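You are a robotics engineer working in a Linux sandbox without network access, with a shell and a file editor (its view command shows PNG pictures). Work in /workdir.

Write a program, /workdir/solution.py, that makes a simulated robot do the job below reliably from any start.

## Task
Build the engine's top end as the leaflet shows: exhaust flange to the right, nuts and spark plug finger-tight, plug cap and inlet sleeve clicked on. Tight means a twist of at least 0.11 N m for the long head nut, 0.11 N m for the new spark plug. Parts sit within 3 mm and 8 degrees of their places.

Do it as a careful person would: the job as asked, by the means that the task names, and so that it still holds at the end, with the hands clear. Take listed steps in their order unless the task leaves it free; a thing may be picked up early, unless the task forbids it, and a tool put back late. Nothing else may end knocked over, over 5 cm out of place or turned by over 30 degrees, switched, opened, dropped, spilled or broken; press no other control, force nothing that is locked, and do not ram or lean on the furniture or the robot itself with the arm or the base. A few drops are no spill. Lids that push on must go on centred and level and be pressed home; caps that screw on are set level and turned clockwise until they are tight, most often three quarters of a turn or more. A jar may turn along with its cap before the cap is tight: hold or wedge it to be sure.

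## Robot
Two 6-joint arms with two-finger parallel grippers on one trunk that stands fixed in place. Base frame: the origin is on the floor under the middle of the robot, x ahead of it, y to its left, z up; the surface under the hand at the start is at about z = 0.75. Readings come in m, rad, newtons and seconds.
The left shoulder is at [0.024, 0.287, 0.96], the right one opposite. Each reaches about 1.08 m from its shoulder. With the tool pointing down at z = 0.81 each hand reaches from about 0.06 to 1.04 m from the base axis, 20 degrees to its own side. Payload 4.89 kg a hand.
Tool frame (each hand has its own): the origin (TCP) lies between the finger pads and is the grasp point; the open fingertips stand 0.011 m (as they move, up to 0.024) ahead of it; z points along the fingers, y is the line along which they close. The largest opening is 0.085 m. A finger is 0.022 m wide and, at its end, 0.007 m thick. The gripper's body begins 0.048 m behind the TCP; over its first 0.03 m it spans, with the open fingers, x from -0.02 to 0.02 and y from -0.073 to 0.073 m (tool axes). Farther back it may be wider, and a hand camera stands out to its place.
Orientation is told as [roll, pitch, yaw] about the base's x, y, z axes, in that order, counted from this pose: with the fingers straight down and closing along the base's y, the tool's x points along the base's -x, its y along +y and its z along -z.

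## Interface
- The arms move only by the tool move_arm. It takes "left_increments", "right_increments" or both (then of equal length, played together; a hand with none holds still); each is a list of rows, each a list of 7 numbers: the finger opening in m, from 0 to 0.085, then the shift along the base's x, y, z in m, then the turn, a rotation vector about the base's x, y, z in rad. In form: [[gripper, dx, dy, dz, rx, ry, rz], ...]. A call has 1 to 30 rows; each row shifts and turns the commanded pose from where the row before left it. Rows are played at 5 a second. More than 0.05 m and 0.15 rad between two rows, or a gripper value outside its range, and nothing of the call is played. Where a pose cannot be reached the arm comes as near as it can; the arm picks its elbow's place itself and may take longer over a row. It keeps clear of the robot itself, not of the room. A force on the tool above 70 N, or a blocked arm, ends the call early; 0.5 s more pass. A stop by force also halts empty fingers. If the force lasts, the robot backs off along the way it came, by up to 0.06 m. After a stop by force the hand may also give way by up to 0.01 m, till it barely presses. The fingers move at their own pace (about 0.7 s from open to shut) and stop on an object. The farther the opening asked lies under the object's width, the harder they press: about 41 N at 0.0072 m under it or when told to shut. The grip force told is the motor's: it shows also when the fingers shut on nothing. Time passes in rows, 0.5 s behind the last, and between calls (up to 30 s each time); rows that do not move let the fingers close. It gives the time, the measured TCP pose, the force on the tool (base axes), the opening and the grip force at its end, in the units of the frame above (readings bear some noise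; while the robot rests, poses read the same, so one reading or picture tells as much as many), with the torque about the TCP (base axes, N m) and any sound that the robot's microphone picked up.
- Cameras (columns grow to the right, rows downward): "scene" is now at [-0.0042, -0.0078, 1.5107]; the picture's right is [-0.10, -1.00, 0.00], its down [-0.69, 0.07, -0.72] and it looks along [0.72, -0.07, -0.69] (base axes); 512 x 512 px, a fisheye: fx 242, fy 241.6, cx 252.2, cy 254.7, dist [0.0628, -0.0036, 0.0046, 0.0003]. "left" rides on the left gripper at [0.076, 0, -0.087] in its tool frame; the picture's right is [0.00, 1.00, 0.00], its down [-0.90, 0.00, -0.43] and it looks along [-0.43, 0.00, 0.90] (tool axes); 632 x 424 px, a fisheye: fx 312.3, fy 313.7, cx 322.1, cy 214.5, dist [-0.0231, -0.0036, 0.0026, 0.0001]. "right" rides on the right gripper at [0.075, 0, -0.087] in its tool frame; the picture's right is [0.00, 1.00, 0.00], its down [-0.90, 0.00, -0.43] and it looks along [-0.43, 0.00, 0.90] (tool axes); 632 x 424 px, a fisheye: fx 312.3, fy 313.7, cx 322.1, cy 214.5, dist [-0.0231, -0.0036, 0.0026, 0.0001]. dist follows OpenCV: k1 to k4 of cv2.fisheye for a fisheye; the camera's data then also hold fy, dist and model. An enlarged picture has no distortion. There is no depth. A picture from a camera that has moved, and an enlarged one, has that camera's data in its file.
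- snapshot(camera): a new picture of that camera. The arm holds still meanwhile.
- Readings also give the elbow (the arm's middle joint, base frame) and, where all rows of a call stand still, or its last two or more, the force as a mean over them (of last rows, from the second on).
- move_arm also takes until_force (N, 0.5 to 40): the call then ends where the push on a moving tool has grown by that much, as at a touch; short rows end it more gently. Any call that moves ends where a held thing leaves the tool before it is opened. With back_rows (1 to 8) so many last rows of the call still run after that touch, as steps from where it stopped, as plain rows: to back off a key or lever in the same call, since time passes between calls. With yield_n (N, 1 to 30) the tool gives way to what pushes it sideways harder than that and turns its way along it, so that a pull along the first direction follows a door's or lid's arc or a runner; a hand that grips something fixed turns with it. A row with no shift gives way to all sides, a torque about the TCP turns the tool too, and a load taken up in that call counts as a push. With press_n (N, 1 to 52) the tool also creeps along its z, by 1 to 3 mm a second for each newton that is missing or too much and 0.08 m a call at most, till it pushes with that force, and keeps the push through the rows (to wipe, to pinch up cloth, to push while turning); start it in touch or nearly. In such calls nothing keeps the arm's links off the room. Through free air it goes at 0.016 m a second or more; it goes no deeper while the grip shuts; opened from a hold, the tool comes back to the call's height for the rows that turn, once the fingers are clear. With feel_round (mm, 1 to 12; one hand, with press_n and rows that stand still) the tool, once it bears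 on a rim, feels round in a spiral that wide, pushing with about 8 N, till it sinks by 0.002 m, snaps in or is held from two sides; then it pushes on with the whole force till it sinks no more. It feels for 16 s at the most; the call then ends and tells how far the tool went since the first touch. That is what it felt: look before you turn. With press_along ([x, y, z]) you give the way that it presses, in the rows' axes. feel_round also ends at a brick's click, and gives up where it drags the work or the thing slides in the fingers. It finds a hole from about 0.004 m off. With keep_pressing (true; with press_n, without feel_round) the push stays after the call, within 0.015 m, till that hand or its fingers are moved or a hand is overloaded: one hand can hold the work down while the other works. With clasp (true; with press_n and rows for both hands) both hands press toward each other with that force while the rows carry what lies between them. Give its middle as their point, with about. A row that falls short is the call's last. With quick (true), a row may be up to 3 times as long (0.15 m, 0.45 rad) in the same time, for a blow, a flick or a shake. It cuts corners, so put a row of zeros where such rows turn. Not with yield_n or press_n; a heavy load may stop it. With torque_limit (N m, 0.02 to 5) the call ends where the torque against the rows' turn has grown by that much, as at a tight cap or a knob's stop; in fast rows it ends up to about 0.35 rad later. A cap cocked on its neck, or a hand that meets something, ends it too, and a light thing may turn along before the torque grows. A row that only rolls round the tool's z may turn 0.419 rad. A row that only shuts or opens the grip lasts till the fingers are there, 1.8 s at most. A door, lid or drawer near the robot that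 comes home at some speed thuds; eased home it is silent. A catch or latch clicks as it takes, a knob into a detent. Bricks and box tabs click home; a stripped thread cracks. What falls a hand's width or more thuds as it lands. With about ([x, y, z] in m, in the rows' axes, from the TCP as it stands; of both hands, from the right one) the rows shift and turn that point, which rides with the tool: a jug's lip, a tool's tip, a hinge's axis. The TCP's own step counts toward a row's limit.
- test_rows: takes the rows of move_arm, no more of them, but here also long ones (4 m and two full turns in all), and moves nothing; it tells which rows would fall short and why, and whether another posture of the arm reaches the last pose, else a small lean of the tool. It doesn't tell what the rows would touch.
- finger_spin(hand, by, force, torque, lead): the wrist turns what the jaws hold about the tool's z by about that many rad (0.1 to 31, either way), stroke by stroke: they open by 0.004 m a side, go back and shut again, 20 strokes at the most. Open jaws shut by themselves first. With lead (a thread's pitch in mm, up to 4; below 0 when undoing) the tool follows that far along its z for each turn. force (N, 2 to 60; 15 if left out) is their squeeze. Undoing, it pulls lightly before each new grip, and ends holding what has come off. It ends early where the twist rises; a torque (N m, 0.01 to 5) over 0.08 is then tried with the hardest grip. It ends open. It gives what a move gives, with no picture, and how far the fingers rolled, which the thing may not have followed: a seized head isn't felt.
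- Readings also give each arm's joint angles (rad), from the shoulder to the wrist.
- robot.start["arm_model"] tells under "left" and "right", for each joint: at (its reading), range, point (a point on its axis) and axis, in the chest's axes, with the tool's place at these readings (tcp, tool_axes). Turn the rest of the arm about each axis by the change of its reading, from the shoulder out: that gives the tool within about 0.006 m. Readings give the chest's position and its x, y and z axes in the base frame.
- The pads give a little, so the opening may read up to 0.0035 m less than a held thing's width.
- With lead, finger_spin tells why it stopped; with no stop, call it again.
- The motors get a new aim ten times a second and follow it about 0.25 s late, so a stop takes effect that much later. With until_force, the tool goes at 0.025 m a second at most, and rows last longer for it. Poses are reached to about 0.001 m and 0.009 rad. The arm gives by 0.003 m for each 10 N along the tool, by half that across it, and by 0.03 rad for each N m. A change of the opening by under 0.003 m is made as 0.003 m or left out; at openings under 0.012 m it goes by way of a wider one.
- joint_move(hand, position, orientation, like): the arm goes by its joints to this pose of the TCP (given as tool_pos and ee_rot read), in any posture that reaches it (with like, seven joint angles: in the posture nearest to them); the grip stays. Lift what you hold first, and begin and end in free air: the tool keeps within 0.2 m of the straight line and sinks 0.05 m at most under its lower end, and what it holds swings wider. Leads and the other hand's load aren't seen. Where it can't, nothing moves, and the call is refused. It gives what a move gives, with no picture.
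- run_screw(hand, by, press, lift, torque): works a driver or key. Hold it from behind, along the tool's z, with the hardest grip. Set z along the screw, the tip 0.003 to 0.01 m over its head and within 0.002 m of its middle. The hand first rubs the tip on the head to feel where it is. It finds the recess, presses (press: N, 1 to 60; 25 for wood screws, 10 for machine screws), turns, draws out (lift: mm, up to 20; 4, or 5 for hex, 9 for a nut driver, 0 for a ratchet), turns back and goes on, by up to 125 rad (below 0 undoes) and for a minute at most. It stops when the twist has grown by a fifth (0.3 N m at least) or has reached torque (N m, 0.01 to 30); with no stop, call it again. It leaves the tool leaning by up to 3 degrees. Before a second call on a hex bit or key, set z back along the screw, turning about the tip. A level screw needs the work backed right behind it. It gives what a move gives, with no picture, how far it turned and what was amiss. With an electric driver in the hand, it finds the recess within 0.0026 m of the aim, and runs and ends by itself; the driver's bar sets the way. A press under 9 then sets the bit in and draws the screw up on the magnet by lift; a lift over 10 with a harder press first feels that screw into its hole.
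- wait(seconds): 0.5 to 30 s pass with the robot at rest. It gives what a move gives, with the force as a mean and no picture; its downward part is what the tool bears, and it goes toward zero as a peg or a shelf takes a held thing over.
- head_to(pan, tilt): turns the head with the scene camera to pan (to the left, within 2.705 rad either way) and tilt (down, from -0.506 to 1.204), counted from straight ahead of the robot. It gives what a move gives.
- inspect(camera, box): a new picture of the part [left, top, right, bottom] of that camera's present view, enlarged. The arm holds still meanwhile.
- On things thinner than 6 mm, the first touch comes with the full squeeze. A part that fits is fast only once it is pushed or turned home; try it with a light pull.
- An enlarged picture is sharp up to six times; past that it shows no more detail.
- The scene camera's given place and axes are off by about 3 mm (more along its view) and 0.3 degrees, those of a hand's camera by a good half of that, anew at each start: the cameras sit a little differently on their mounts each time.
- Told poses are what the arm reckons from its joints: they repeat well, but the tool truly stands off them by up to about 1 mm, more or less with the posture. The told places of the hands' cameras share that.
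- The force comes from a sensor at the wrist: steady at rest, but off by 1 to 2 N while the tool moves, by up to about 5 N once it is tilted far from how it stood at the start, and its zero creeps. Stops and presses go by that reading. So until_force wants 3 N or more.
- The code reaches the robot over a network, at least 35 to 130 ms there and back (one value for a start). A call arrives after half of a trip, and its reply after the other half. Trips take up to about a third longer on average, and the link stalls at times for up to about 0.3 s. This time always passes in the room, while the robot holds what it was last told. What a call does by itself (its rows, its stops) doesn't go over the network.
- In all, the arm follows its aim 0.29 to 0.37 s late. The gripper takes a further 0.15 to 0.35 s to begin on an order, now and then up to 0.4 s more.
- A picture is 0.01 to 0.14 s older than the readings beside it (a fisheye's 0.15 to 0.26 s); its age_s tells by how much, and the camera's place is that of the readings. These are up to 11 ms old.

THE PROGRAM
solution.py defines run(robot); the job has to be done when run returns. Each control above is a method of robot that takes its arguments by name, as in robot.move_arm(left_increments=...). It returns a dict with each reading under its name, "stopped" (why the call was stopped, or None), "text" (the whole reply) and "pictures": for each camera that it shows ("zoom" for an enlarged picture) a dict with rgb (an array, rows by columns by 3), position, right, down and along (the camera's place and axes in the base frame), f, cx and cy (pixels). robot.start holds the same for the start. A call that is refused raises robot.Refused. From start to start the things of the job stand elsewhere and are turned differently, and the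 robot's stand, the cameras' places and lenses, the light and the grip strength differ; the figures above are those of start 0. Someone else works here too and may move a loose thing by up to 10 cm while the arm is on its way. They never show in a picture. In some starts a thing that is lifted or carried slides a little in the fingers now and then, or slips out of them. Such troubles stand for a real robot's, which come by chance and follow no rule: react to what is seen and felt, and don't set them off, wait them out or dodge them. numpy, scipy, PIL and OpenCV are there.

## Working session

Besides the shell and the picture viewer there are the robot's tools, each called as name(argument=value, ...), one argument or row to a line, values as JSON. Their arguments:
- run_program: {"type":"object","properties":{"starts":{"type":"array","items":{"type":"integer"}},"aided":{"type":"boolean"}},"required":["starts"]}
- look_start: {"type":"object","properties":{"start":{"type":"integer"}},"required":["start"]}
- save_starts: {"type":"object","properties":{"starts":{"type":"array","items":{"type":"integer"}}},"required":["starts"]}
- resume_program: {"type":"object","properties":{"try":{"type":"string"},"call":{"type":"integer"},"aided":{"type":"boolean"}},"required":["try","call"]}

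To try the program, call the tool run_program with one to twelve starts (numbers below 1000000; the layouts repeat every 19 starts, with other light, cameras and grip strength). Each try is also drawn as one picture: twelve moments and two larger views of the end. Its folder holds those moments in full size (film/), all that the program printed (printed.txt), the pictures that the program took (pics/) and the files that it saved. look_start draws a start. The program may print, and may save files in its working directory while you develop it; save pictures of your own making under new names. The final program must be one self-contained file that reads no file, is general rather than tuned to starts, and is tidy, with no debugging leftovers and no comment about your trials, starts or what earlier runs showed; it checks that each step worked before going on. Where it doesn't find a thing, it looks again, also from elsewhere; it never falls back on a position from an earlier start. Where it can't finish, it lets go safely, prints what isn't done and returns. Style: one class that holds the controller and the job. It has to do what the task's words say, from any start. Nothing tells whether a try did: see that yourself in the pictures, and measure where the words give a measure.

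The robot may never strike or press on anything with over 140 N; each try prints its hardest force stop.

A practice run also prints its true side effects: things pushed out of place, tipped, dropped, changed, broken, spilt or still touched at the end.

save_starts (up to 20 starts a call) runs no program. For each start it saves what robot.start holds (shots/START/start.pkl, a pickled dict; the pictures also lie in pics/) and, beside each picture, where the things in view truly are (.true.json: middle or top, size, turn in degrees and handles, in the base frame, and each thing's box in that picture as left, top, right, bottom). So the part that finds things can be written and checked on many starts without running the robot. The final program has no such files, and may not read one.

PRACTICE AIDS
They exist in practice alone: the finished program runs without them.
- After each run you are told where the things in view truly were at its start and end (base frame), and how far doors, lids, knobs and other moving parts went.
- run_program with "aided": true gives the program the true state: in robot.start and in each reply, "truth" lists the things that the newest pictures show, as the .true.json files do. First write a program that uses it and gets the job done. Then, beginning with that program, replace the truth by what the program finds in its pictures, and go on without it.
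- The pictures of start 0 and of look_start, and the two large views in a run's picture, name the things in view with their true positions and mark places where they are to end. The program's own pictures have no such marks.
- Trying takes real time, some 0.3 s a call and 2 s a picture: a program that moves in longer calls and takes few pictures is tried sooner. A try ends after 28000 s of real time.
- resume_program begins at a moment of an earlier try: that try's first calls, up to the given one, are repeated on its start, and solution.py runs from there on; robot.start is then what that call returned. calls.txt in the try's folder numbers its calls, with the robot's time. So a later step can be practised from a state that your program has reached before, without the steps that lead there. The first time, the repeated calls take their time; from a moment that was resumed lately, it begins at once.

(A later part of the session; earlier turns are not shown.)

```bash
cd /workdir && cat src/f_plan.py src/g_handle.py
```

```text
    # ------------------------------------------------------------ choosing hand and grip

    def station_cost(self, hand, tool, opening, rise, boxes):
        """How awkward it is to work at a tool pose and come to it from rise above; inf if it cannot be done."""
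        raised = shifted(tool, rise * UP)
        if self.room(hand, tool, boxes[:1], opening) < -MM or self.room(hand, raised, boxes, opening) < 2 * MM:
            return np.inf
        room = self.room(hand, tool, boxes[1:], opening)
        if room < -0.5 * MM:
            return np.inf
        spare = min(self.spare_reach(hand, tool), self.spare_reach(hand, raised))
        return (0.5 * np.exp(-room / (6 * MM)) + 0.6 * np.exp(-spare / 0.015)
                + 0.03 * abs(self.roll(hand, tool)) + 0.5 * max(abs(self.roll(hand, tool)) - 2.5, 0))

    def picks(self, part):
        """The ways to take hold of a part."""
        sort, boxes, found = part.kind, self.obstacles(but=part), []
        for hand, grip in itertools.product(HANDS, sort.grips if is_upright(part.pose) else sort.side_grips):
            rises = [(pose, self.headroom(pose @ grip.tool, grip.width)) for pose in likenesses(sort, part.pose)]
            grasps = [(pose, shifted(pose @ grip.tool, rise * UP), rise / sort.spare) for pose, rise in rises if rise < sort.spare]
            for play in (PICK_PLAY, PICK_PLAY / 2):
                costs = [(self.station_cost(hand, grasp, grip.width + play, 0.03, boxes) + 2 * shallow
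                          + 2 * max(angle_between(grasp[:3, 2], -UP) - 0.6, 0), pose, grasp) for pose, grasp, shallow in grasps]
                cost, start, grasp = min(costs, key=lambda pick: pick[0], default=(np.inf, None, None))
                if cost < np.inf and self.room(hand, grasp, boxes[1:], grip.width) > -0.5 * MM:
                    cost += grip.cost + 0.3 * (play < PICK_PLAY) + 0.3 * (self.arms[hand].base[1] * (start - self.engine)[1, 3] < 0)
                    cost += sum(0.3 * (move.grip is grip and move.hand == hand) + 0.3 * np.allclose(move.part.pose, part.pose, atol=0.05)
                                for move in self.mishaps)
                    found.append(SimpleNamespace(cost=cost, part=part, hand=hand, grip=grip, start=start, opening=grip.width + play))
                    break
        return found

    def moves(self, picks, goals, rise):
        """The ways to bring a part, taken in one of these ways, to one of the goal poses; the easiest first."""
        boxes, found = self.obstacles(but=picks[0].part) if picks else [], []
        for pick, goal in itertools.product(picks, goals):
            cost = self.station_cost(pick.hand, goal @ pick.grip.tool, pick.grip.width + RELEASE_PLAY, rise, boxes)
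            if cost < np.inf:
                found.append(SimpleNamespace(**{**vars(pick), "cost": pick.cost + cost}, goal=goal, fits=False))
        return sorted(found, key=lambda move: move.cost)

    def headroom(self, tool, width):
        """How much a grasp has to be raised to keep the fingertips off the bench and the boards on it."""
        tips = carry(inverse(self.engine) @ tool, [[x, side * (width / 2 + out), tip_reach(0.02)] for x in np.linspace(-0.011, 0.011, 5)
                                                   for side in (-1, 1) for out in (0, PICK_PLAY / 2 + 7 * MM)])
        low, high = np.array(BOARDS).transpose(1, 0, 2) * MM
        over = ((tips[:, None] > low - MM) & (tips[:, None] < high + MM))[..., :2].all(-1)
        return max(((over * high[:, 2]).max(1) + 0.3 * MM - tips[:, 2]).max(), 0)

    def fitting_move(self, part, seat):
        """The easiest way to take a part straight to its seat, or None. At full stretch a nut may lean a little."""
        picks = self.picks(part) if is_upright(part.pose) else []
        for lean in (0, 0.02, 0.04)[:1 + 2 * (seat.finish == "screw")]:
            place = shifted(self.engine @ seat.pose, seat.let_go * UP)
            goals = [frame(place[:3, 3], turn([0, -lean, 0]) @ pose[:3, :3]) for pose in likenesses(part.kind, place)]
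            for move in self.moves(picks, goals, seat.entry - seat.let_go + 6 * MM):
                move.fits = True
                return move
        return None

    def free_spots(self, part):
        """Places on the bench with room round them and well inside its edge, the handiest first."""
        spots = carry(self.engine, [(x, y, 0) for x in np.arange(-0.15, 0.13, 0.02) for y in np.arange(-0.46, 0.26, 0.02)])
        inside = (spots - self.engine[:3, 3])[:, 0] - BENCH[0][0] * MM - part.kind.high[0]
        room = box_distances(spots + 2 * MM * UP, self.obstacles(but=part)[1:]).min(1) - part.kind.high[0] * 1.3
        way = sum(np.linalg.norm(spots - pose[:3, 3], axis=1) for pose in (part.pose, self.engine))
        order = np.argsort(0.5 * way + 0.3 * inside - 5 * np.minimum(room, 0.045) - 4 * np.minimum(inside, 0.07))
        chosen = []
        for spot in spots[order][(room[order] > 0.012) & (inside[order] > 0.01)]:
            if all(np.linalg.norm(spot - other) > 0.05 for other in chosen):
                chosen.append(spot)
        return chosen[:14]

    def staging_move(self, part, seat, lay=True):
        """A way to set a part down so that it can be taken to its seat from there, or None."""
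        sort, picks, yaws = part.kind, self.picks(part), degrees(0, 360, 15)
        spots = self.free_spots(part) if picks else []
        for spot in spots:
            for move in self.moves(picks, [upright(spot, yaw) for yaw in yaws], 0.03)[:1 + 20 * (sort.period > 2)]:
                if self.fitting_move(SimpleNamespace(kind=sort, pose=move.goal, was=getattr(part, "was", part)), seat):
                    return move
        for spot in spots[:5] if lay and not is_upright(part.pose) else []:
            goals = [lying(spot + sort.lies_at * UP - heading(yaw) * sort.height / 2, yaw) for yaw in yaws[::2]]
            for move in self.moves(picks, goals, 0.03)[:3]:
                if self.staging_move(SimpleNamespace(kind=sort, pose=move.goal, was=part), seat, False):
                    return move
        return None

    def next_move(self, parts, seat):
        """The best next move with one of these parts on the way to a seat, or None."""
        direct = [move for move in (self.fitting_move(part, seat) for part in parts) if move]
        if direct:
            return min(direct, key=lambda move: move.cost)
        parts = sorted(parts, key=lambda part: min([pick.cost for pick in self.picks(part)], default=np.inf))
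        for lay, part in itertools.product((False, True), parts):
            move = self.staging_move(part, seat, lay)
            if move:
                return move
        return None

    def clearing_move(self, parts):
        """A move that takes away a close neighbour of one of these parts, or None."""
        gaps = [(box_distances(middle_of(part.kind, part.pose)[None], solids(other.kind, other.pose)).min() - part.kind.radius, other)
                for part in parts for other in self.loose if other.kind is not part.kind and other.kind.height > 5 * MM]
        for gap, other in sorted(gaps, key=lambda pair: pair[0])[:3]:
            move = gap < 0.035 and self.staging_move(other, seat_for(other.kind))
            if move:
                return move
        return None

    # ------------------------------------------------------------ picking up and setting down

    def look_at(self, hand, sort, pose):
        return self.look(hand, middle_of(sort, pose), max(1.25 * sort.radius, 0.025))

    def measure(self, sort, pose, views, slack):
        """Where a part rests, from close pictures, and how well that suits them."""
        if is_lying(pose):
            sway = 0.07 * (sort is PLUG)
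            return fit_part(sort, pose, views, [0.4 * MM, slack, slack, 0.04, sway, sway], pose[:3, :3])
        twist = 0.04 * bool(sort.period)
        level = fit_part(sort, pose, views, [slack, slack, 0.5 * MM, 0, 0, twist])
        if sort.height < 5 * MM and (level[1] < GOOD_FIT or pose[2, 2] < 0.99):
            tilted = fit_part(sort, level[0], views, [slack, slack, 2.5 * MM, 0.1, 0.1, twist])
            if tilted[1] > level[1] + 0.15 * (pose[2, 2] >= 0.99):
                return tilted
        return level

    def revisit(self, hand, part, side=None):
        """Look again at a part and its neighbours. Gives the part as it is now, or None if it is not there."""
        sort, middle = part.kind, middle_of(part.kind, part.pose)
        self.arms[hand].opening = WIDE_OPEN
        view = self.look_from_above(hand, middle, 0.16, 0.27 + sort.height / 2, 0.15, side)
        if view is None:
            return part
        self.take_stock(view, middle, 0.12, [sort], 0.75)
        again = [other for other in self.parts_of(sort) if np.linalg.norm(middle_of(sort, other.pose) - middle) < 0.012]
        part = again[0] if again else part
        part.views = [self.look_at(hand, sort, part.pose)]
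        fits = [self.measure(sort, way, part.views, 1.2 * MM) for way in mistakable(sort, part.pose)]
        pose, quality = max(fits, key=lambda fit: fit[1])
        if not again:
            if quality < GOOD_FIT + 0.1:
                return None
            self.loose.append(part)
        if quality >= FAIR_FIT:
            part.pose = pose
        if sort is BARREL:
            part.pose, margin = flange_side(part.pose, part.views[0])
            if margin < 0.2:
                raise Setback("the exhaust flange cannot be made out")
        return part

    def pick(self, move):
        hand, grip, sort, pose = move.hand, move.grip, move.part.kind, move.start
        arm = self.arms[hand]
        self.take_over(hand)
        arm.opening = move.opening
        self.travel(hand, self.hover_over(pose @ grip.tool, sort, pose))
        view = self.look_at(hand, sort, pose)
        if sort is PLUG:
            pose, _ = self.measure(sort, pose, [*move.part.views, view], 1.5 * MM)
        pose, quality = self.measure(sort, pose, [view], 1.2 * MM)
        if quality < FAIR_FIT:
            raise Setback(f"the {sort.name} is not as it was seen")
        grasp = shifted(pose @ grip.tool, self.headroom(pose @ grip.tool, grip.width) * UP)
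        flat = sort.height < 5 * MM and lowest_tip(grasp) > pose[2, 3] - MM
        self.glide(hand, self.hover_over(grasp, sort, pose, 3 * MM), pace=0.015)
        touched = self.feel(hand, (grasp - arm.aim)[:3, 3] - 4 * MM * flat * UP, 6, (1.5 if flat else 4) * MM)
        if touched and (self.tool(hand) - grasp)[2, 3] > 2 * MM:
            raise Setback(f"a finger came down on something beside the {sort.name}")
        if touched and not flat:
            self.glide(hand, shifted(arm.aim, 0.9 * MM * UP))
        else:
            self.play(hand, [arm.aim] * 2)
        self.take_hold(hand, sort, pose, grip)
        self.loose = [part for part in self.loose if part is not move.part]
        self.glide(hand, shifted(arm.aim, 0.028 * UP), pace=0.012)
        self.check_grip(hand)

    def take_hold(self, hand, sort, pose, grip):
        self.arms[hand].span = grip.width
        self.set_jaws(hand, grip.width - sort.squeeze)
        if not (self.is_squeezing(hand) and -6.5 * MM < self.gap(hand) - grip.width < 4 * MM):
            raise Setback(f"the fingers did not close on the {sort.name}")
        self.arms[hand].held = SimpleNamespace(kind=sort, home=pose, width=self.gap(hand), grip=inverse(self.tool(hand)) @ pose)

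    def hover_over(self, grasp, sort, pose, margin=0.012):
        """The grasp pose, raised until the fingertips clear the part's top by a margin."""
        top = max(middle[2] + abs(axes[2]) @ half for middle, axes, half, _ in solids(sort, pose))
        return shifted(grasp, (top + margin - lowest_tip(grasp)) * UP)

    def is_holding(self, hand):
        arm = self.arms[hand]
        return arm.held is not None and self.is_squeezing(hand) and self.gap(hand) > arm.held.width - 2.6 * MM

    def check_grip(self, hand):
        """Measure how the held part sits in the fingers, allowing for more slip only if less does not explain it.

        A sleeve that is squashed out of round cannot be measured.
        """
        held = self.arms[hand].held
        if not self.is_holding(hand):
            raise Setback(f"the {held.kind.name} has left the fingers")
        if held.kind is SLEEVE and self.gap(hand) < self.arms[hand].span - 2 * MM:
            return
        view = self.look_at(hand, held.kind, self.tool(hand) @ held.grip)
        spread = np.array([0.6, 0.7, 0.6, 30, 30, 10] if is_large(held.kind) else [0.6, 0.4, 0.6, 4, 20, 4]) * MM
        fits = []
        for looser in (1, 3, 8):
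            slip = np.power(looser, [1, 0.5, 1, 0.5, 1, 1]) * spread
            pose, quality = fit_part(held.kind, view.tool @ held.grip, [view], slip, view.tool[:3, :3])
            fits.append((quality - 0.06 * len(fits), pose))
            if quality > GOOD_FIT:
                break
        quality, pose = max(fits, key=lambda fit: fit[0])
        if quality < FAIR_FIT:
            raise Setback(f"the {held.kind.name} cannot be made out in the fingers")
        held.grip = inverse(view.tool) @ pose

    def holding_at(self, hand, pose, rise=0.0):
        """The tool pose that holds the part rise above a pose."""
        return shifted(pose, rise * UP) @ inverse(self.arms[hand].held.grip)

    def height_over(self, hand, pose):
        """How high the held part is above a pose."""
        return (self.tool(hand) @ self.arms[hand].held.grip - pose)[2, 3]

    def release(self, hand, play=RELEASE_PLAY):
        arm = self.arms[hand]
        self.set_jaws(hand, max(self.gap(hand), arm.span - 2 * MM) + play)
        arm.held, arm.span = None, 0.0

    def withdraw(self, hand, also=()):
        """Raise the hand until it is clear of all that stands on the bench, and of the boxes given."""
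        arm, boxes = self.arms[hand], [b for b in [*self.obstacles(), *also] if b[2][2] < 0.5]
        load = None if arm.held is None else load_balls(arm.held)
        for rise in np.arange(0, 0.16, 0.004):
            pose = self.pulled_in(hand, shifted(arm.aim, rise * UP), 0.003)
            if self.room(hand, pose, boxes, load=load) > 9 * MM:
                break
        self.glide(hand, pose, pace=0.015)

    def set_down(self, hand, pose, blind=False):
        """Set the held part down in a pose and let go. Blind, it is not looked at and felt down from higher up."""
        arm = self.arms[hand]
        sort, margin = arm.held.kind, 0.022 if blind else 5 * MM
        self.travel(hand, self.holding_at(hand, pose, 0.028))
        if not blind:
            self.check_grip(hand)
        self.glide(hand, self.holding_at(hand, pose, margin), pace=0.012)
        if self.feel(hand, -(margin + 8 * MM) * UP, 3, 1 * MM):
            self.glide(hand, shifted(arm.aim, 0.8 * MM * UP))
        elif not blind:
            raise Setback(f"the {sort.name} met no support")
        self.release(hand)
        self.loose.append(sighting(sort, pose, pose[:3, 3] + UP))
        self.glide(hand, self.hover_over(arm.aim, sort, pose), pace=0.015)

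    def choose(self, seat):
        """The next move towards a seat. While there is none, look again, each time with more effort."""
        sort = seat.kind
        for effort in range(5):
            move = self.next_move(self.parts_of(sort), seat) or (effort > 1 and self.clearing_move(self.parts_of(sort)))
            if move:
                return move
            for part in self.parts_of(sort):
                self.revisit(self.hands_for(part.pose[:3, 3])[0], part, np.pi + effort)
            if effort < 4:
                self.survey([sort], self.last_seen, effort)
        raise Unfinished(f"no {sort.name} can be {'taken' if self.parts_of(sort) else 'found'}")

    def fetch(self, seat):
        """Find a part for a seat, stand it up or shift it as needed, and take it. Gives the last move."""
        for _ in range(10):
            move = self.choose(seat)
            self.last_seen = move.part.pose[:3, 3]
            self.mishaps.append(move)
            part = self.revisit(move.hand, move.part, yaw_of(move.start @ move.grip.tool))
            self.mishaps.pop()
            move = part and (self.next_move([part], seat) if part.kind is seat.kind else self.staging_move(part, seat_for(part.kind)))
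            if move is None:
                continue
            self.mishaps.append(move)
            self.pick(move)
            if move.fits:
                return move
            self.set_down(move.hand, move.goal)
            self.mishaps.pop()
        raise Setback(f"the {seat.kind.name} has not come to stand ready")
```

```bash
cd /workdir && cat src/h_fit.py dev/xbase.py dev/harness.py
```

```text
    # ------------------------------------------------------------ fitting

    def built_up(self, but=None):
        """The fitted parts that are tall enough to hide something, as boxes."""
        return [b for part in self.fitted if part.kind is not but and part.kind.height > 0.01 for b in solids(part.kind, part.pose)]

    def engine_in(self, view, hand, guide, screens=()):
        """The engine's frame, shifted to where a picture shows the guide: the engine or a part on it."""
        engine = self.arms[hand].engine
        start = engine if guide is ENGINE else engine @ inverse(self.engine) @ next(part.pose for part in self.fitted if part.kind is guide)
        pose, quality = fit_part(guide, start, [view], [0.7 * MM, 0.7 * MM, 0.2 * MM, 0, 0, 0.001 if guide is ENGINE else 0.02],
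                                 screens=[*screens, *self.built_up(but=guide)])
        return shifted(engine, (pose - start)[:3, 3] * [1, 1, 0]) if quality >= FAIR_FIT else engine

    def line_up(self, hand, seat, goal):
        """Hold the part just over the way into its seat. Gives the seat as this hand finds it."""
        arm, sort = self.arms[hand], seat.kind
        hover = self.pulled_in(hand, self.holding_at(hand, arm.engine @ goal, seat.entry + HOVER), 0.004)
        asides = [shifted(hover, 0.01 * UP + way * heading(yaw_of(hover) + side))
                  for way, side in ((-0.07, 0), (-0.085, 0.9), (-0.085, -0.9), (-0.1, 1.6), (-0.1, -1.6)) if is_large(sort)]
        asides = [pose for pose in asides if self.room(hand, pose, self.obstacles(), load=load_balls(arm.held)) > 0.012]
        self.travel(hand, asides[0] if asides else hover)
        view = self.look(hand, carry(arm.engine @ goal, [0, 0, seat.entry]), 0.06 if is_large(sort) else 0.045)
        pose = self.engine_in(view, hand, seat.guide, solids(sort, view.tool @ arm.held.grip)) @ goal
        if asides:
            self.travel(hand, hover)
        self.check_grip(hand)
        ready = self.holding_at(hand, pose, seat.entry + 2.5 * MM)
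        if -1 < self.room(hand, ready, self.obstacles()) < -1.5 * MM or angle_between(ready[:3, 2], hover[:3, 2]) > 0.35:
            raise Setback(f"the {sort.name} sits askew in the fingers")
        self.settle(hand, ready)
        return pose

    def lower(self, hand, seat, pose):
        """Take the held part down into its seat, feeling round wherever it catches. Tells whether it went."""
        arm, height, slack = self.arms[hand], seat.free, (3 if is_large(seat.kind) else 1.5) * MM
        for _ in range(4):
            before = self.height_over(hand, pose)
            self.feel(hand, (height - before - seat.beyond) * UP, 5, 3 * MM if before - height > 0.012 else 1.5 * MM)
            if self.height_over(hand, pose) < height + slack:
                return True
            self.play(hand, [arm.aim] * 3, press_n=8, feel_round=3, press_along=[0, 0, -1])
            if self.height_over(hand, pose) < height + slack:
                return True
            if self.height_over(hand, pose) > before - 4 * MM:
                return False
        return False

    def insert(self, hand, seat, goal):
        """Bring the held part into its seat as far as it goes freely. Gives the seat as this hand finds it."""
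        height = seat.free
        for _ in range(3):
            pose = self.line_up(hand, seat, goal)
            if self.lower(hand, seat, pose):
                if seat.let_go and self.height_over(hand, pose) < height - 1.5 * MM:
                    self.feel(hand, (height - self.height_over(hand, pose)) * UP, 4)
                self.check_grip(hand)
                if self.height_over(hand, pose) < height + 3 * MM:
                    return pose
            self.glide(hand, shifted(self.arms[hand].aim, (seat.entry + 6 * MM - self.height_over(hand, pose)) * UP), pace=0.012)
            self.check_grip(hand)
        raise Setback(f"the {seat.kind.name} does not go in")

    def screw_down(self, hand, seat, pose, grip):
        """Spin the part in the fingers until it is finger-tight. Tells whether it is."""
        arm, sort = self.arms[hand], seat.kind
        for _ in range(7):
            self.reading = self.robot.finger_spin(hand=hand, by=31, lead=THREAD_PITCH, torque=FINGER_TIGHT)
            arm.aim, arm.opening, arm.held = self.tool(hand), self.gap(hand), None
            if self.reading["stopped"]:
                twists = re.findall(r"([0-9.]+) N m", self.reading["stopped"])
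                return "rose to the torque" in self.reading["stopped"] or any(float(twist) >= TIGHT_ENOUGH for twist in twists)
            expected = upright((arm.aim @ inverse(grip.tool))[:3, 3], yaw_of(arm.aim @ inverse(grip.tool)))
            seen, quality = fit_part(sort, expected, [self.look_at(hand, sort, expected)], [0.5 * MM, 0.5 * MM, 2.5 * MM, 0, 0, 0.3])
            sunk = min((expected - seen)[2, 3], (expected - pose)[2, 3])
            if quality >= FAIR_FIT and sunk > MM:
                self.glide(hand, shifted(arm.aim, -sunk * UP))
        return False

    def finish(self, hand, seat, pose, grip):
        """Screw the part down if its step asks for that, let go and draw back. Tells whether it is fast."""
        self.delivered = True
        if seat.finish == "screw":
            fast = self.screw_down(hand, seat, pose, grip)
        else:
            fast = seat.finish == "set"
            self.release(hand, 0.02 if seat.kind is FOOT_GASKET else RELEASE_PLAY)
        self.withdraw(hand, solids(seat.kind, shifted(pose, (seat.entry if seat.finish != "set" else 0) * UP)))
        return fast

    def fit_in_seat(self, hand, seat, view):
        """The pose, in the engine's frame, of a part in or over its seat that suits a picture best, and how well."""
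        sort = seat.kind
        engine = self.engine_in(view, hand, seat.guide, solids(sort, self.engine @ seat.pose))
        screens = [] if sort.height > 0.02 or seat.pose[2, 3] > 0.1 else solids(ENGINE, engine)[6:]
        play = 1.2 * MM if is_large(sort) else 0.6 * MM
        fits = []
        for rise in [0, *np.arange(4 * MM, seat.entry + 4 * MM, 6 * MM)]:
            spread = [play, play, 2.2 * MM if rise else 0.7 * MM, 0.02, 0.02, 0.3 * (seat.finish == "screw") + 0.01]
            pose, quality = fit_part(sort, shifted(engine @ seat.pose, rise * UP), [view], spread, screens=screens)
            if sort is BARREL:
                turned, margin = flange_side(pose, view)
                pose = turned if margin > 0.15 else pose
            if sort.hue:
                quality *= min(hue_share(sort, pose, engine, view) / 0.8, 1)
            fits.append((inverse(engine) @ pose, quality - 0.05 * (rise > 0) - 0.15 * (rise > max(seat.let_go, 0.014))))
            if quality > GOOD_FIT + 0.1:
                break
        return max(fits, key=lambda fit: fit[1])

    def find_in_seat(self, hand, seat):
        """Look at a seat, from further sides if in doubt. Gives the pose of the part in or over it, or None."""
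        sort, place, fits = seat.kind, seat.pose[:3, 3], []
        outward = np.arctan2(place[1], place[0]) if place[:2].any() else np.pi
        self.arms[hand].opening = WIDE_OPEN
        for side in (0, 0.8, -0.8):
            self.fitted.append(SimpleNamespace(kind=sort, pose=shifted(self.engine @ seat.pose, 0.012 * UP)))
            try:
                view = self.look_from_above(hand, carry(self.engine @ seat.pose, [0, 0, sort.height]), 0.075, 0.21, 0.45, outward + side)
            finally:
                self.fitted.pop()
            fits += [] if view is None else [self.fit_in_seat(hand, seat, view)]
            if fits and fits[-1][1] > GOOD_FIT:
                break
        pose, quality = max(fits, key=lambda fit: fit[1], default=(None, 0))
        return pose if quality > SEATED_FIT else None

    def touch(self, seat, place, rise, near):
        """Bring the fingertips down on a part that is at most rise above a place. Gives the hand that did."""
        boxes = self.obstacles()
        ways = [(self.station_cost(hand, pose @ poke.tool, poke.width, rise, boxes) + poke.cost
                 + 30 * np.linalg.norm((pose @ poke.tool - near)[:2, 3]), hand, poke, pose @ poke.tool)
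                for hand in HANDS for pose in likenesses(seat.kind, self.engine @ place) for poke in seat.kind.pokes]
        cost, hand, poke, tool = min(ways, key=lambda way: way[0])
        if cost == np.inf:
            raise Setback(f"the {seat.kind.name} cannot be pressed down")
        self.take_over(hand)
        self.arms[hand].opening = poke.width
        self.travel(hand, shifted(self.arms[hand].engine @ inverse(self.engine) @ tool, (rise + 0.012) * UP))
        self.feel(hand, -(rise + 0.017) * UP, 4, 2.5 * MM)
        return hand

    def press_down(self, seat, near):
        """Press one side of a gasket that hangs on the studs down. Gives the place pressed."""
        hand = self.touch(seat, seat.pose, seat.let_go, near)
        pressed = self.tool(hand)
        self.withdraw(hand)
        return pressed

    def click_on(self, seat, found):
        """Press a part harder and harder until it is heard to snap home. Tells whether it was."""
        hand = self.touch(seat, seat.pose, (found - seat.pose)[2, 3] + 3 * MM, self.engine @ seat.pose)
        arm = self.arms[hand]
        for force in (15, 28, 40, 52):
            self.play(hand, [arm.aim] * 5, press_n=force, press_along=[0, 0, -1])
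            if self.snapped:
                break
        self.play(hand, [arm.aim] * 3, press_n=1, press_along=[0, 0, -1])
        self.withdraw(hand, solids(seat.kind, self.engine @ found))
        return self.snapped

    def rework(self, seat, found):
        """Take hold again of a part that is not home yet and finish it. Tells whether it is then fast."""
        part = sighting(seat.kind, self.engine @ found, None)
        move = self.fitting_move(part, seat)
        if move is None:
            raise Setback(f"the {seat.kind.name} cannot be taken hold of again")
        hand, arm = move.hand, self.arms[move.hand]
        pose = arm.engine @ inverse(self.engine) @ move.start
        self.take_over(hand)
        arm.opening = move.opening
        self.travel(hand, self.hover_over(pose @ move.grip.tool, seat.kind, pose))
        if self.feel(hand, (pose @ move.grip.tool - arm.aim)[:3, 3], 6, 4 * MM):
            raise Setback(f"a finger came down on something beside the {seat.kind.name}")
        self.take_hold(hand, seat.kind, pose, move.grip)
        home = shifted(pose, (seat.pose - found)[2, 3] * UP)
        if seat.finish == "set":
            self.lower(hand, seat, home)
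        return self.finish(hand, seat, home, move.grip)

    # ------------------------------------------------------------ the job

    def recover(self, seat):
        """After a setback: put back what is still held, get both hands empty and clear, and look for what has fallen."""
        fallen = []
        for hand in HANDS:
            arm = self.arms[hand]
            if self.is_parked(hand):
                continue
            self.play(hand, [arm.aim] * 2)
            if arm.held is not None and not self.is_holding(hand):
                self.last_seen = (self.tool(hand) @ arm.held.grip)[:3, 3]
                self.delivered |= np.linalg.norm((self.last_seen - (self.engine @ seat.pose)[:3, 3])[:2]) < 5 * MM
                fallen.append(arm.held.kind)
            if self.is_holding(hand) and not self.delivered:
                try:
                    self.withdraw(hand)
                    self.set_down(hand, arm.held.home, blind=True)
                    continue
                except Setback as trouble:
                    print(f"While putting it back: {trouble}.")
                    if self.is_holding(hand):
                        self.feel(hand, (self.engine - arm.aim)[2, 3] * UP, 4, 4 * MM)
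            self.release(hand)
            self.withdraw(hand)
        if fallen and not self.delivered:
            self.survey(fallen, self.last_seen, 1)

    def install(self, seat):
        """Carry out one step of the leaflet and see that it worked."""
        self.mishaps, self.delivered = [], False
        hand, fast, side, presses, upset = HANDS[0], False, self.engine, 0, False
        for _ in range(ATTEMPTS):
            try:
                if upset:
                    self.recover(seat)
                    upset = False
                if not self.delivered:
                    move = self.fetch(seat)
                    hand, side = move.hand, move.goal @ move.grip.tool
                    fast, presses, self.snapped = False, 0, False
                    goal = shifted(inverse(self.engine) @ move.goal, -seat.let_go * UP)
                    fast = self.finish(hand, seat, self.insert(hand, seat, goal), move.grip)
                found = self.find_in_seat(hand, seat)
                if found is not None and is_home(seat, found) and (fast or seat.finish == "set" or presses > 1):
                    self.fitted.append(SimpleNamespace(kind=seat.kind, pose=self.engine @ upright(seat.pose[:3, 3], yaw_of(found))))
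                    return
                if seat.kind is FOOT_GASKET:
                    side = self.engine @ upright((0, 0, 0), np.pi / 2) @ inverse(self.engine) @ self.press_down(seat, side)
                elif found is not None and seat.finish == "click":
                    fast, presses = self.click_on(seat, found), presses + 1
                elif found is not None:
                    fast = self.rework(seat, found)
                else:
                    self.delivered, self.last_seen = False, self.engine[:3, 3]
                    raise Setback(f"the {seat.kind.name} is not in its place")
            except (Setback, self.robot.Refused) as trouble:
                print(f"Trying again: {trouble}.")
                upset = True
        raise Unfinished(f"the {seat.kind.name} could not be fitted")

    def prepare(self):
        self.find_station()
        for hand in HANDS:
            if not any(self.calibrate(hand) > GOOD_FIT for _ in range(3)):
                raise Unfinished(f"the {hand} camera cannot make out the engine")
            self.move_map(self.arms[hand].engine)
        self.last_seen = carry(self.engine, [-0.08, -0.46, 0])
        for effort in range(2):
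            self.survey(KINDS, self.last_seen, effort)

    def stand_down(self):
        """End with both hands empty and clear of the work."""
        for attempt in range(3):
            try:
                if attempt or any(arm.held is not None for arm in self.arms.values()):
                    self.recover(LEAFLET[min(len(self.fitted), len(LEAFLET) - 1)])
                for hand in HANDS:
                    self.park(hand)
                return
            except (Setback, self.robot.Refused) as trouble:
                print(f"While drawing back: {trouble}.")

    def build(self):
        try:
            self.prepare()
            for seat in LEAFLET:
                self.install(seat)
        except (Setback, Unfinished, self.robot.Refused) as trouble:
            print(f"Stopped: {trouble}.")
        if self.engine is not None:
            self.stand_down()
        left = [seat.kind.name for seat in LEAFLET[len(self.fitted):]]
        print("Not done: " + ", ".join(left) + "." if left else "The top end is built.")


def run(robot):
    TopEndBuilder(robot).build()
sys.path.insert(0,'/workdir')
import traceback
_fit_part=fit_part
LOG=SimpleNamespace(n=0,tag='')
def fit_part(sort,pose,views,spread,axes=np.eye(3),screens=()):
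    p,q=_fit_part(sort,pose,views,spread,axes,screens); v=views[-1]; LOG.n+=1
    name=f"{LOG.n:03d}_{sort.name.split()[-1]}_{sys._getframe(1).f_code.co_name}"
    if sys._getframe(1).f_code.co_name!='fit_in_seat' or q>.25: print(f"    fit {name} q {q:.2f} d {np.round(axes.T@(middle_of(sort,p)-middle_of(sort,pose))*1000,1)} t {np.round(np.degrees(axes.T@turn_between(pose[:3,:3],p[:3,:3])),1)}")
    if sys._getframe(1).f_code.co_name=='fit_in_seat' and q<.25: return p,q
    if not hasattr(v,'name'): v.name=name; dumpview(v,name)
    pickle.dump(dict(view=v.name,views=[getattr(w,'name',None) for w in views],kind=sort.name,start=pose,end=p,spread=spread,axes=axes,screens=list(screens),q=q),open(name+'.fit','wb'))
    return p,q
class Spy:
    def __init__(s,robot): s._r=robot; s.start=robot.start; s.Refused=robot.Refused; s.n=0
    def __getattr__(s,name):
        f=getattr(s._r,name)
        def g(**k):
            s.n+=1; r=f(**k)
            if name=='finger_spin': s.owner.reading=r; s.owner.say(k['hand'],'spin')
            return r
        return g
BY={k.name:k for k in KINDS}
class X(TopEndBuilder):
    def __init__(s,robot,state=None):
        robot=Spy(robot); robot.owner=s
        if not state: return super().__init__(robot)
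        st=pickle.load(open(state,'rb')); robot.n=st.pop('calls'); s.__dict__.update(st); s.robot=robot; s.reading=robot.start; s.mishaps=[]
        for p in s.loose+s.fitted+[a.held for a in s.arms.values() if a.held]: p.kind=BY[p.kind]
        for p in s.loose: p.pattern=None if p.pattern is None else PART_LOOKS[p.pattern]
    def save(s,name):
        st={k:v for k,v in s.__dict__.items() if k not in('robot','reading','mishaps')}; st['calls']=s.robot.n
        cp=lambda p:SimpleNamespace(**{**vars(p),'kind':p.kind.name})
        st['loose']=[cp(p) for p in s.loose]; st['fitted']=[cp(p) for p in s.fitted]
        for p in st['loose']: p.views=[]; p.pattern=None if p.pattern is None else [q is p.pattern for q in PART_LOOKS].index(True)
        st['arms']={h:SimpleNamespace(**{**vars(a),'held':a.held and cp(a.held)}) for h,a in s.arms.items()}
        pickle.dump(st,open(name+'.state','wb')); print('STATE',name,'call',s.robot.n,'clock',s.reading['clock'])
    def mm(s,p): return np.round((np.asarray(p)-s.engine[:3,3])*1000,1)
    def say(s,hand,what):
        r=s.reading; t=s.tool(hand); a=s.arms[hand]
        txt=' | '.join(l.split(';')[0] for l in r.get('text','').split('\n') if not l.startswith(('left','right','clock','chest','head'))).replace('the force on the tool changed by as much as was asked','FORCE')
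        part=f" part {s.mm((t@a.held.grip)[:3,3])}" if a.held else ''
        print(f"{r['clock']:6.1f} #{s.robot.n} {hand[0]} {what}: tcp {s.mm(t[:3,3])}{part} F {np.round(s.force(hand),1)} gap {s.gap(hand)*1000:.1f}/{r[hand+'_finger_force']} {txt}")
    def play(s,hand,poses,**o):
        r=super().play(hand,poses,**o)
        if o or r or 'sound' in s.reading['text']: s.say(hand,' '.join(f'{k}={v}' for k,v in o.items() if k!='press_along'))
        return r
    def set_jaws(s,hand,o): super().set_jaws(hand,o); s.say(hand,f'jaws {o*1000:.1f}')
    def settle(s,hand,g): super().settle(hand,g); s.say(hand,f'settled {np.round((s.tool(hand)-g)[:3,3]*1000,1)}')
    def shot(s,hand,point,radius,name):
        v=s.look(hand,np.array(point),radius); LOG.n+=1; dumpview(v,f'{LOG.n:03d}_{name}'); return v
    def travel(s,hand,goal):
        try: super().travel(hand,goal)
        except Setback as e:
            if 'no clear' in str(e): print('TRAVEL FAIL',why(s,hand,s.arms[hand].aim),'->',why(s,hand,goal))
            raise
    def take_stock(s,view,centre,reach,sought=(),lenience=1.0):
        old=list(s.loose); super().take_stock(view,centre,reach,sought,lenience); LOG.n+=1
        dumpview(view,f'{LOG.n:03d}_stock',aim=centre,engine=s.engine,sheet=s.sheet)
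        mid=lambda p:middle_of(p.kind,p.pose)
        d=lambda p:f"{p.kind.name.split()[-1]}{'L'*is_lying(p.pose)}{s.mm(mid(p))[:2].round().astype(int).tolist()}{p.score:.1f}"
        new=lambda A,B:[d(p) for p in A if not any(q.kind is p.kind and np.linalg.norm(mid(p)-mid(q))<.006 for q in B)]
        print(f"    stock {LOG.n:03d} at {s.mm(centre)[:2].round()} +",*new(s.loose,old),'-',*new(old,s.loose))
    def pick(s,m):
        print(f"  pick {m.part.kind.name} {m.hand} at {s.mm(middle_of(m.part.kind,m.start))} lean {np.degrees(angle_between((m.start@m.grip.tool)[:3,2],-UP)):.0f} w {m.grip.width*1000:.0f}/{m.opening*1000:.0f} cost {m.cost:.1f} ->",'seat' if m.fits else (s.mm(m.goal[:3,3]),'L'*is_lying(m.goal)))
        super().pick(m)
    def find_in_seat(s,hand,seat):
        f=super().find_in_seat(hand,seat)
        print('  SEAT',seat.kind.name,None if f is None else (np.round((f-seat.pose)[:3,3]*1000,1),round(np.degrees(angle_between(f[:3,2],UP)),1))); return f
    def install(s,seat):
        s.save(f'n{len(s.fitted)}'); print('=====',len(s.fitted),seat.kind.name); super().install(seat)
    def calibrate(s,hand):
        q=super().calibrate(hand); print('cal',hand,round(q,2),s.arms[hand].engine[:3,3]); return q


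# ======================================================================= DEV
import pickle, time, sys, os
np.set_printoptions(precision=4,suppress=True,linewidth=170)
exec(open('/workdir/dev/show.py').read())
def why(b,hand,pose,opening=None,boxes=None):
    a=b.arms[hand]; B=boxes or b.obstacles(); L=b.arm_balls(hand,pose)
    if L is None: return f'unreachable spare {b.spare_reach(hand,pose):.3f} roll {b.roll(hand,pose):.2f}'
    hb=hand_balls(a.opening if opening is None else opening); n=len(hb)
    if a.held: hb=np.vstack([hb,load_balls(a.held)])
    balls=np.vstack([L,np.column_stack([carry(pose,hb[:,:3]),hb[:,3]])]); D=box_distances(balls[:,:3],B)-balls[:,3:]; i,j=np.unravel_index(D.argmin(),D.shape)
    return f'room {D.min()*1000:.1f} ball {"arm%d"%i if i<len(L) else ("hand" if i-len(L)<n else "load",np.round(hb[i-len(L)]*1000))} box {j} at {np.round((B[j][0]-b.engine[:3,3])*1000)} half {np.round(B[j][2]*1000)}'
```

```bash
cd /workdir && cat dev/x_wash.py; cat src/c2_find.py; sed -n 1,80p src/a_geo.py
```

```text
def flat_try(b,hand,sort,pose,pre,squeeze,width,grip,tag):
    arm=b.arms[hand]; arm.opening=width+6*MM
    b.travel(hand,b.hover_over(pose@grip.tool,sort,pose))
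    view=b.look_at(hand,sort,pose); p2,q=fit_part(sort,pose,[view],[3*MM,3*MM,.3*MM,0,0,.04*(sort is not WASHER)])
    if q<.5: return None,None
    pose=p2; tool=pose@grip.tool; grasp=shifted(tool,b.headroom(tool,width)*UP)
    b.glide(hand,shifted(grasp,3*MM*UP),pace=.015)
    b.feel(hand,-6*MM*UP,4,1.5*MM)
    b.set_jaws(hand,width-squeeze*MM)
    if pre:
        b.play(hand,[arm.aim]*8,press_n=pre,press_along=[0,0,-1]); 
        if not hasattr(b,'told'): b.told=print(b.reading['text'])
        b.play(hand,[arm.aim]*5,press_n=1,press_along=[0,0,-1])
    if b.is_squeezing(hand):
        b.play(hand,[shifted(arm.aim,k*4*MM*UP) for k in (1,2,3,4,4,4,4,4,4,4,4,4,4,4)]); b.say(hand,'lifted')
    ok=b.is_squeezing(hand)
    if ok: b.feel(hand,-.02*UP,3,2*MM)
    b.set_jaws(hand,width+6*MM); b.glide(hand,shifted(arm.aim,.012*UP))
    print('RESULT',sort.name,'pre',pre,'squeeze',squeeze,tag,ok)
    return ok,pose
def run(robot):
    b=X(robot); b.prepare(); b.save('n0'); hand='right'
    sort=WASHER; seat=seat_for(sort); pose=None
    V=[(30,3.5,7,0),(45,3.5,7,0),(30,2,7,0),(30,3.5,0,0),(0,1.5,0,0),(30,2,0,0),(30,3.5,9.5,.12),(30,3.5,9.5,-.12),(0,1.5,7,0)]
    for pre,squeeze,aside,lean in V*2:
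        try:
            if pose is None:
                ps=[p for p in b.parts_of(sort) if p.pose[2,3]>b.engine[2,3]+.008]
                if not ps: break
                part=ps[0]; spot=[p for p in b.free_spots(part) if p[1]<b.engine[1,3]-.1][0]; m=b.fitting_move(part,seat); b.pick(m)
                pose=upright(spot,yaw_of(m.start)); b.set_down(hand,pose); yaw=yaw_of(m.start@m.grip.tool)
                pose=upright(spot,yaw); mine=b.loose[-1]
            grip=pinch((0,0,1.2),19,0,lean); grip.tool=grip.tool@frame(np.array([aside,0,4.2])*MM)
            mine.pose=pose
            ok,pose=flat_try(b,hand,sort,pose,pre,squeeze,19*MM,grip,f'aside {aside} lean {lean}')
        except Setback as e:
            print('SETBACK',e); b.release(hand); b.withdraw(hand); pose=None
    hand='left'; sort=HEAD_GASKET; seat=seat_for(sort); part=b.parts_of(sort)[0]
    spots=[p for p in b.free_spots(part) if p[1]>b.engine[1,3]+.1]; print('spots',[b.mm(p) for p in spots])
    try:
      if spots:
        m=b.fitting_move(part,seat); b.pick(m); pose=upright(spots[0],yaw_of(m.start)); b.set_down(hand,pose)
        grip=sort.grips[0 if m.grip.tool[1,0]*sort.grips[0].tool[1,0]>0 else 15]
        for pre,squeeze in [(30,3),(45,3),(45,2),(0,1.5)]:
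            ok,pose=flat_try(b,hand,sort,pose,pre,squeeze,grip.width,grip,'')
            if pose is None: break
    except Setback as e: print('SETBACK',e)
    b.stand_down()


# ---------------------------------------------------------------- finding things on the bench
# A tone is a colour relative to the bench's blue: warmth, greenness and lightness, each with its
# tolerance. That holds under any light and for any camera. Wood half counts as bench, and glare as glossy.

TONE_AXES = np.array([[1, -0.5, 1 / 3], [0, 1, 1 / 3], [-1, -0.5, 1 / 3]], np.float32)
TONES = {"bench": ((0.02, 0, 0), (0.12, 0.05, 0.9)), "steel": ((0.35, 0, 0.15), (0.17, 0.05, 0.7)),
         "white": ((0.33, 0, 0.5), (0.2, 0.05, 0.35)), "dark": ((0.35, 0, -0.6), (0.14, 0.05, 0.4)),
         "brass": ((0.72, 0.17, 0), (0.3, 0.08, 0.9)), "orange": ((1.3, 0.12, 0), (0.5, 0.12, 0.8)),
         "copper": ((1.15, 0.01, 0), (0.4, 0.07, 0.8)), "red": ((1.25, -0.38, -0.3), (0.45, 0.15, 0.8)),
         "green": ((0.27, 0.27, 0), (0.15, 0.09, 0.6)), "glossy": ((1.1, 0.02, 0), (0.45, 0.07, 0.8)),
         "wood": ((0.88, 0.09, 0), (0.25, 0.07, 0.7))}


def plan_of(view, centre, half, step):
    """A picture as a map of the bench round a point, with a layer for each tone and edge direction."""
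    points = plan_grid(frame(centre), half, step)
    colours = sample(view, project(view, points))
    logs = np.log(colours + 0.04)
    tones = logs @ TONE_AXES
    cool = abs(tones[..., 0] - np.nanpercentile(tones[..., 0], 15)) < 0.1
    tones -= np.median(tones[cool], axis=0)
    layers = [np.exp(-0.5 * (((tones - mean) / spread) ** 2).sum(-1)) for mean, spread in TONES.values()]
    layers[0] = np.maximum(layers[0], 0.5 * layers[-1])
    layers[-2] = np.maximum(layers[-2], 0.8 * (colours[..., 0] > 0.96))
    across, along = (cv2.Sobel(logs, cv2.CV_32F, *order, scale=0.25) for order in ((0, 1), (1, 0)))
    for angle in np.arange(8) * np.pi / 8:
        square_on, sideways = (np.linalg.norm(across * np.cos(a) + along * np.sin(a), axis=-1) for a in (angle + np.pi / 2, angle))
        layers.append(cv2.dilate(np.nan_to_num(np.tanh(np.maximum(square_on - sideways, 0) / 0.3)), np.ones((2, 2))))
    layers = np.nan_to_num(np.array(layers, np.float32))
    layers[:, [0, -1]] = layers[:, :, [0, -1]] = 0
    return SimpleNamespace(layers=layers, origin=points[0, 0], step=step, eye=view.pose[:3, 3], centre=centre, half=half)


def blank_out(plan, boxes):
    """Wipe from a plan what the boxes hide."""
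    points = plan_grid(frame(plan.centre), plan.half, 2 * MM)
    clear = ~hidden(points.reshape(-1, 3), plan.eye, boxes).reshape(points.shape[:2])
    plan.layers *= cv2.resize(clear.astype(np.float32), plan.layers.shape[1:])


def template(sort, pose, yaws, **spots):
    """How a thing looks from above in a pose over the origin: its edges, and spots (mm) of each tone."""
    view = SimpleNamespace(pose=frame([0, 0, 2]), fingers=[])
    edges = placed(pose, seen_edges(sort, pose, view))
    edges = edges[abs(edges[:, 5]) < 0.5]
    return SimpleNamespace(kind=sort, pose=pose, yaws=np.array(yaws), edges=edges[::1 + len(edges) // 90],
                           spots=[(list(TONES).index(tone), carry(pose, at[:, :3] * MM)) for tone, at in spots.items()])


def layer_values(plan, layers, points, places, yaw):
    """A plan's values under a template's points, for each place of the template."""
    enlarged = (plan.eye[2] - plan.origin[2]) / (plan.eye[2] - plan.origin[2] - points[:, 2:])
    at = places[:, None, :2] + (points @ turn(UP * yaw).T)[:, :2] - plan.eye[:2]
    cells = np.clip(np.rint((plan.eye[:2] + at * enlarged - plan.origin[:2]) / plan.step), 0, plan.layers.shape[1] - 1).astype(int)
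    return plan.layers[layers, cells[..., 0], cells[..., 1]]


def tone_match(plan, pattern, places, yaw):
    shares = [layer_values(plan, layer, points, places, yaw).mean(1) for layer, points in pattern.spots]
    return np.prod(shares, axis=0) ** (1 / len(shares))


def edge_match(plan, pattern, places, yaw):
    directions = np.rint((np.arctan2(pattern.edges[:, 4], pattern.edges[:, 3]) + yaw) * 8 / np.pi).astype(int) % 8
    return layer_values(plan, len(TONES) + directions, pattern.edges[:, :3], places, yaw).mean(1)


def matches(plan, pattern, reach, count):
    """The best poses of a template within reach of the plan's centre, with their scores."""
    def scores(places, yaws):
        return np.array([tone_match(plan, pattern, places, yaw) * edge_match(plan, pattern, places, yaw) for yaw in yaws])

    places = plan_grid(frame(plan.centre), reach, plan.step * (1 if len(pattern.yaws) == 1 else 2)).reshape(-1, 3)
    layer, points = pattern.spots[0]
    hue = np.max([layer_values(plan, layer, points[::2], places, yaw).mean(1) for yaw in pattern.yaws[::9]], axis=0)
    best = np.argsort(-hue)[:30000 // len(pattern.yaws[::3])]
    places = places[best[hue[best] > 0.15]]
    rough, found = scores(places, pattern.yaws[::3]).max(0), []
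    while len(found) < count and rough.max(initial=0) > 0.08:
        seed = places[rough.argmax()]
        rough[np.linalg.norm(places - seed, axis=1) < 0.8 * pattern.kind.radius] = 0
        near = plan_grid(frame(seed), 3 * plan.step, plan.step).reshape(-1, 3)
        fine = scores(near, pattern.yaws)
        yaw, place = np.unravel_index(fine.argmax(), fine.shape)
        found.append((float(fine.max()), upright(near[place], pattern.yaws[yaw]) @ pattern.pose))
    return sorted(found, key=lambda match: -match[0])


def degrees(start, stop, step):
    return np.radians(np.arange(start, stop, step))


def stripes(x, ys, low, high, count=4):
    """Spots along z on the upper side of a part that lies down."""
    return np.vstack([line([x, side * y, low], [x, side * y, high], count=count) for y in ys for side in (-1, 1)])


def standing(sort, rest=0, holder=None, usual=True, fair=0.36, **spots):
    """The template of an upright part, on the bench or at a height in its holder. A match counts from the score fair."""
    yaws = degrees(0, np.degrees(sort.period) - 1, 2.5) if sort.period else [0.0]
    return SimpleNamespace(**vars(template(sort, frame(rest * MM * UP), yaws, **spots)), holder=holder, usual=usual, fair=fair)


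def laid(sort, usual=True, fair=0.36, **spots):
    """The template of a part on its side, with the bench all round it."""
    out, length = sort.high[0] / MM + 3.5, sort.height / MM
    rim = np.vstack([stripes(0, [out], 0, length), *[line([0, -3, z], [0, 3, z], count=3) for z in (-4.5, length + 4.5)]])
    pattern = template(sort, lying([-sort.height / 2, 0, sort.lies_at], 0), degrees(0, 180 if sort.reversible else 360, 4), **spots, bench=rim)
    return SimpleNamespace(**vars(pattern), holder=None, usual=usual, fair=fair)


def propped(tilt, side):
    """The template of a washer that leans on one side of its rail."""
    pose = frame(WASHER.high[0] * np.sin(tilt) * UP, turn([-side * tilt, 0, 0]))
    middle = np.mean(WASHER_RAIL, axis=0)[1] + 14 * side
    beside = (WASHER_RAIL[0][0], middle - 3, 0), (WASHER_RAIL[1][0], middle + 3, 3)
    return SimpleNamespace(**vars(template(WASHER, pose, [0.0], steel=ring(7, 2.4, count=12))), holder=beside, usual=False, fair=0.4)


def sheet_shape():
    found = line([0, 212, 0], [0, -212, 0], count=40), line([0, -212, 0], [120, -212, 0]), line([120, 212, 0], [0, 212, 0])
    return dict(edges=lambda eye: np.vstack(found), inside=lambda points: points[:, 2] < -9, solids=[((0, -212, -8), (304, 212, 2), 0)])


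SHEET = kind("leaflet", sheet_shape(), [])
SHEET_LOOK = template(SHEET, frame(axes=turn([0, -np.radians(61), 0])), degrees(-21, 22, 1.5),
                      white=np.vstack([line([x, -200, 0], [x, 200, 0], count=20) for x in (12, 70)]),
                      bench=np.vstack([line([-12, -230, 0], [-12, 230, 0]), *[line([0, y, 0], [30, y, 0], count=4) for y in (-230, 230)]]))
ENGINE_LOOK = template(ENGINE, frame(), degrees(-12, 13, 2),
                       orange=np.vstack([line([-95, side * 30, 4], [-95, side * 88, 4], count=6) for side in (-1, 1)]
                                        + [line([-20, side * 80, 4], [20, side * 80, 4], count=4) for side in (-1, 1)]),
                       steel=ring(15, 110, count=6))
WEBS = np.vstack([ring(37, 1.5, count=3, arc=(a - 0.5, a + 0.5)) for a in degrees(0, 360, 90)])
PART_LOOKS = [
    standing(FOOT_GASKET, 12, GASKET_RACK, green=WEBS),
    standing(HEAD_GASKET, 12, GASKET_RACK, glossy=WEBS),
    standing(BARREL, fair=0.45, white=WEBS + [0, 0, 68.5, 0, 0, 0, 0], copper=line([64, -8, 49], [64, 8, 49], count=4)),
    standing(HEAD, steel=ring(42, 15, count=16), bench=ring(72, 12, count=16)),
    standing(FOOT_GASKET, usual=False, green=WEBS),
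    standing(HEAD_GASKET, usual=False, glossy=WEBS, bench=ring(20, count=8)),
    standing(WASHER, 12, WASHER_RAIL, white=ring(7, 2.4, count=12), wood=ring(1.5, count=4)),
    standing(PLUG, 6, PLUG_BLOCK, white=ring(4.5, 59, count=12), steel=ring(8.5, 27, count=12)),
    laid(CAP, red=np.vstack([stripes(7, [3, 7.5], 1, 34), stripes(4, [3], 37, 45, 2)])),
    standing(CAP, fair=0.4, red=np.vstack([ring(3, 46, count=4), ring(8, 35, count=12)]), bench=ring(15, 35, count=12)),
    laid(PLUG, white=stripes(5, [2], 29, 57), dark=stripes(6, [2, 4], 2, 11, 2)),
    standing(PLUG, usual=False, white=ring(4.5, 59, count=12), steel=ring(8.5, 27, count=12), bench=ring(17, 22, count=12)),
    standing(SLEEVE, dark=ring(15.5, 32, count=16), bench=ring(24, 25, count=16)),
    laid(SLEEVE, usual=False, dark=stripes(13, [3, 8, 13], 11, 20)),
    laid(NUT, brass=stripes(4, [2, 5.5], 1, 23)),
    standing(NUT, fair=0.28, brass=np.vstack([ring(5.6, 24, count=12), ring(2, 24, count=4)]), bench=ring(12, 20, count=12)),
    standing(WASHER, usual=False, fair=0.4, steel=ring(7, 2.4, count=12), bench=np.vstack([ring(2, count=6), ring(13, count=8)])),
    *[propped(tilt, side) for tilt in (0.25, 0.65) for side in (-1, 1)],
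    standing(DOWEL, fair=0.52, steel=ring(5, 16, count=12), bench=ring(8.5, 14, count=12)),
    laid(DOWEL, usual=False, fair=0.45, steel=stripes(5, [1, 4], 1, 15))]


def hue_share(sort, pose, engine, view):
    """How much of a gasket on the engine has its colour, judged against the top of the piston."""
    def tones(points):
        return (np.log(sample(view, project(view, points[None])) + 0.04) @ TONE_AXES)[0, :, sort.hue[0]]

    webs = carry(pose, WEBS[:, :3] * MM)
    webs = webs[in_picture(view, webs) & ~hidden(webs, view.pose[:3, 3], [*view.fingers, *solids(ENGINE, engine)[7:]])]
    steel = np.median(tones(carry(engine, ring(8, 110, count=8)[:, :3] * MM)))
    return float(np.mean(tones(webs) - steel > sort.hue[1])) if len(webs) else 0.0


def sighting(sort, pose, eye, pattern=None, score=1.1):
    """A loose part as last seen; a score over 1 is a fair match."""
    return SimpleNamespace(kind=sort, pose=pose, eye=eye, pattern=pattern, score=score, views=[])


def distinct(parts):
    """Sighted parts without those that are a larger or clearer one seen again or mistaken."""
    kept = []
    for part in sorted(parts, key=lambda part: -min(part.score, 1.6 + 0.05 * part.score) * part.kind.radius ** 0.3):
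        middle = middle_of(part.kind, part.pose)
        core = carry(part.pose, [[0, 0, share * part.kind.height] for share in (0.25, 0.5, 0.75)])
        if is_large(part.kind):
            core = middle + ring(0.025, count=8)[:, :3]
        for other in kept:
            boxes = solids(other.kind, other.pose)
            same = other.kind is part.kind and np.linalg.norm((middle_of(other.kind, other.pose) - middle)[:2]) < part.kind.high[0]
            if same or box_distances(core, boxes).min() < 2 * MM or hidden(middle[None], part.eye, boxes)[0]:
                break
        else:
            kept.append(part)
    return kept
# ---------------------------------------------------------------- geometry

def unit(v):
    v = np.asarray(v, float)
    return v / np.maximum(np.linalg.norm(v, axis=-1, keepdims=True), 1e-12)


def wrap(angle, period=2 * np.pi):
    return (angle + period / 2) % period - period / 2


def heading(angle):
    return np.array([np.cos(angle), np.sin(angle), 0.0])


def turn(vector):
    return cv2.Rodrigues(np.asarray(vector, float))[0]


def turn_between(a, b):
    """The rotation vector that takes orientation a to orientation b."""
    return Rotation.from_matrix(b @ a.T).as_rotvec()


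def angle_between(a, b):
    return float(np.arccos(np.clip(unit(a) @ unit(b), -1, 1)))


def swing(a, b):
    """The shortest rotation vector from direction a to direction b."""
    return unit(np.cross(a, b)) * angle_between(a, b)


def frame(position=(0, 0, 0), axes=np.eye(3)):
    pose = np.eye(4)
    pose[:3, :3], pose[:3, 3] = axes, position
    return pose


def upright(position, yaw=0.0):
    return frame(position, turn(UP * yaw))


def lying(position, yaw):
    """A pose whose z axis lies level along the heading, with its x axis up."""
    along = heading(yaw)
    return frame(position, np.column_stack([UP, np.cross(along, UP), along]))


def downward(position, yaw=0.0, lean=0.0):
    """A tool pose with the camera on the side of the heading; lean tips the hand to that side."""
    return frame(position, turn(UP * yaw) @ turn([0, lean, 0]) @ np.diag([1.0, -1.0, -1.0]))


def shifted(pose, by):
    return frame(pose[:3, 3] + by, pose[:3, :3])


def carry(pose, points):
    return np.asarray(points, float) @ pose[:3, :3].T + pose[:3, 3]


def yaw_of(pose):
    return float(np.arctan2(pose[1, 0], pose[0, 0]))


def inverse(pose):
    return frame(-pose[:3, :3].T @ pose[:3, 3], pose[:3, :3].T)


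# ---------------------------------------------------------------- pictures

def make_view(picture):
    axes = np.column_stack([picture["right"], picture["down"], picture["along"]])
    return SimpleNamespace(
        image=cv2.GaussianBlur(picture["rgb"].astype(np.float32) / 255, (0, 0), 0.7),
        pose=frame(picture["position"], Rotation.from_matrix(axes).as_matrix()), dist=picture.get("dist"), fingers=[],
        focal=np.array([picture["f"], picture.get("fy", picture["f"])]), centre=np.array([picture["cx"], picture["cy"]]))
```

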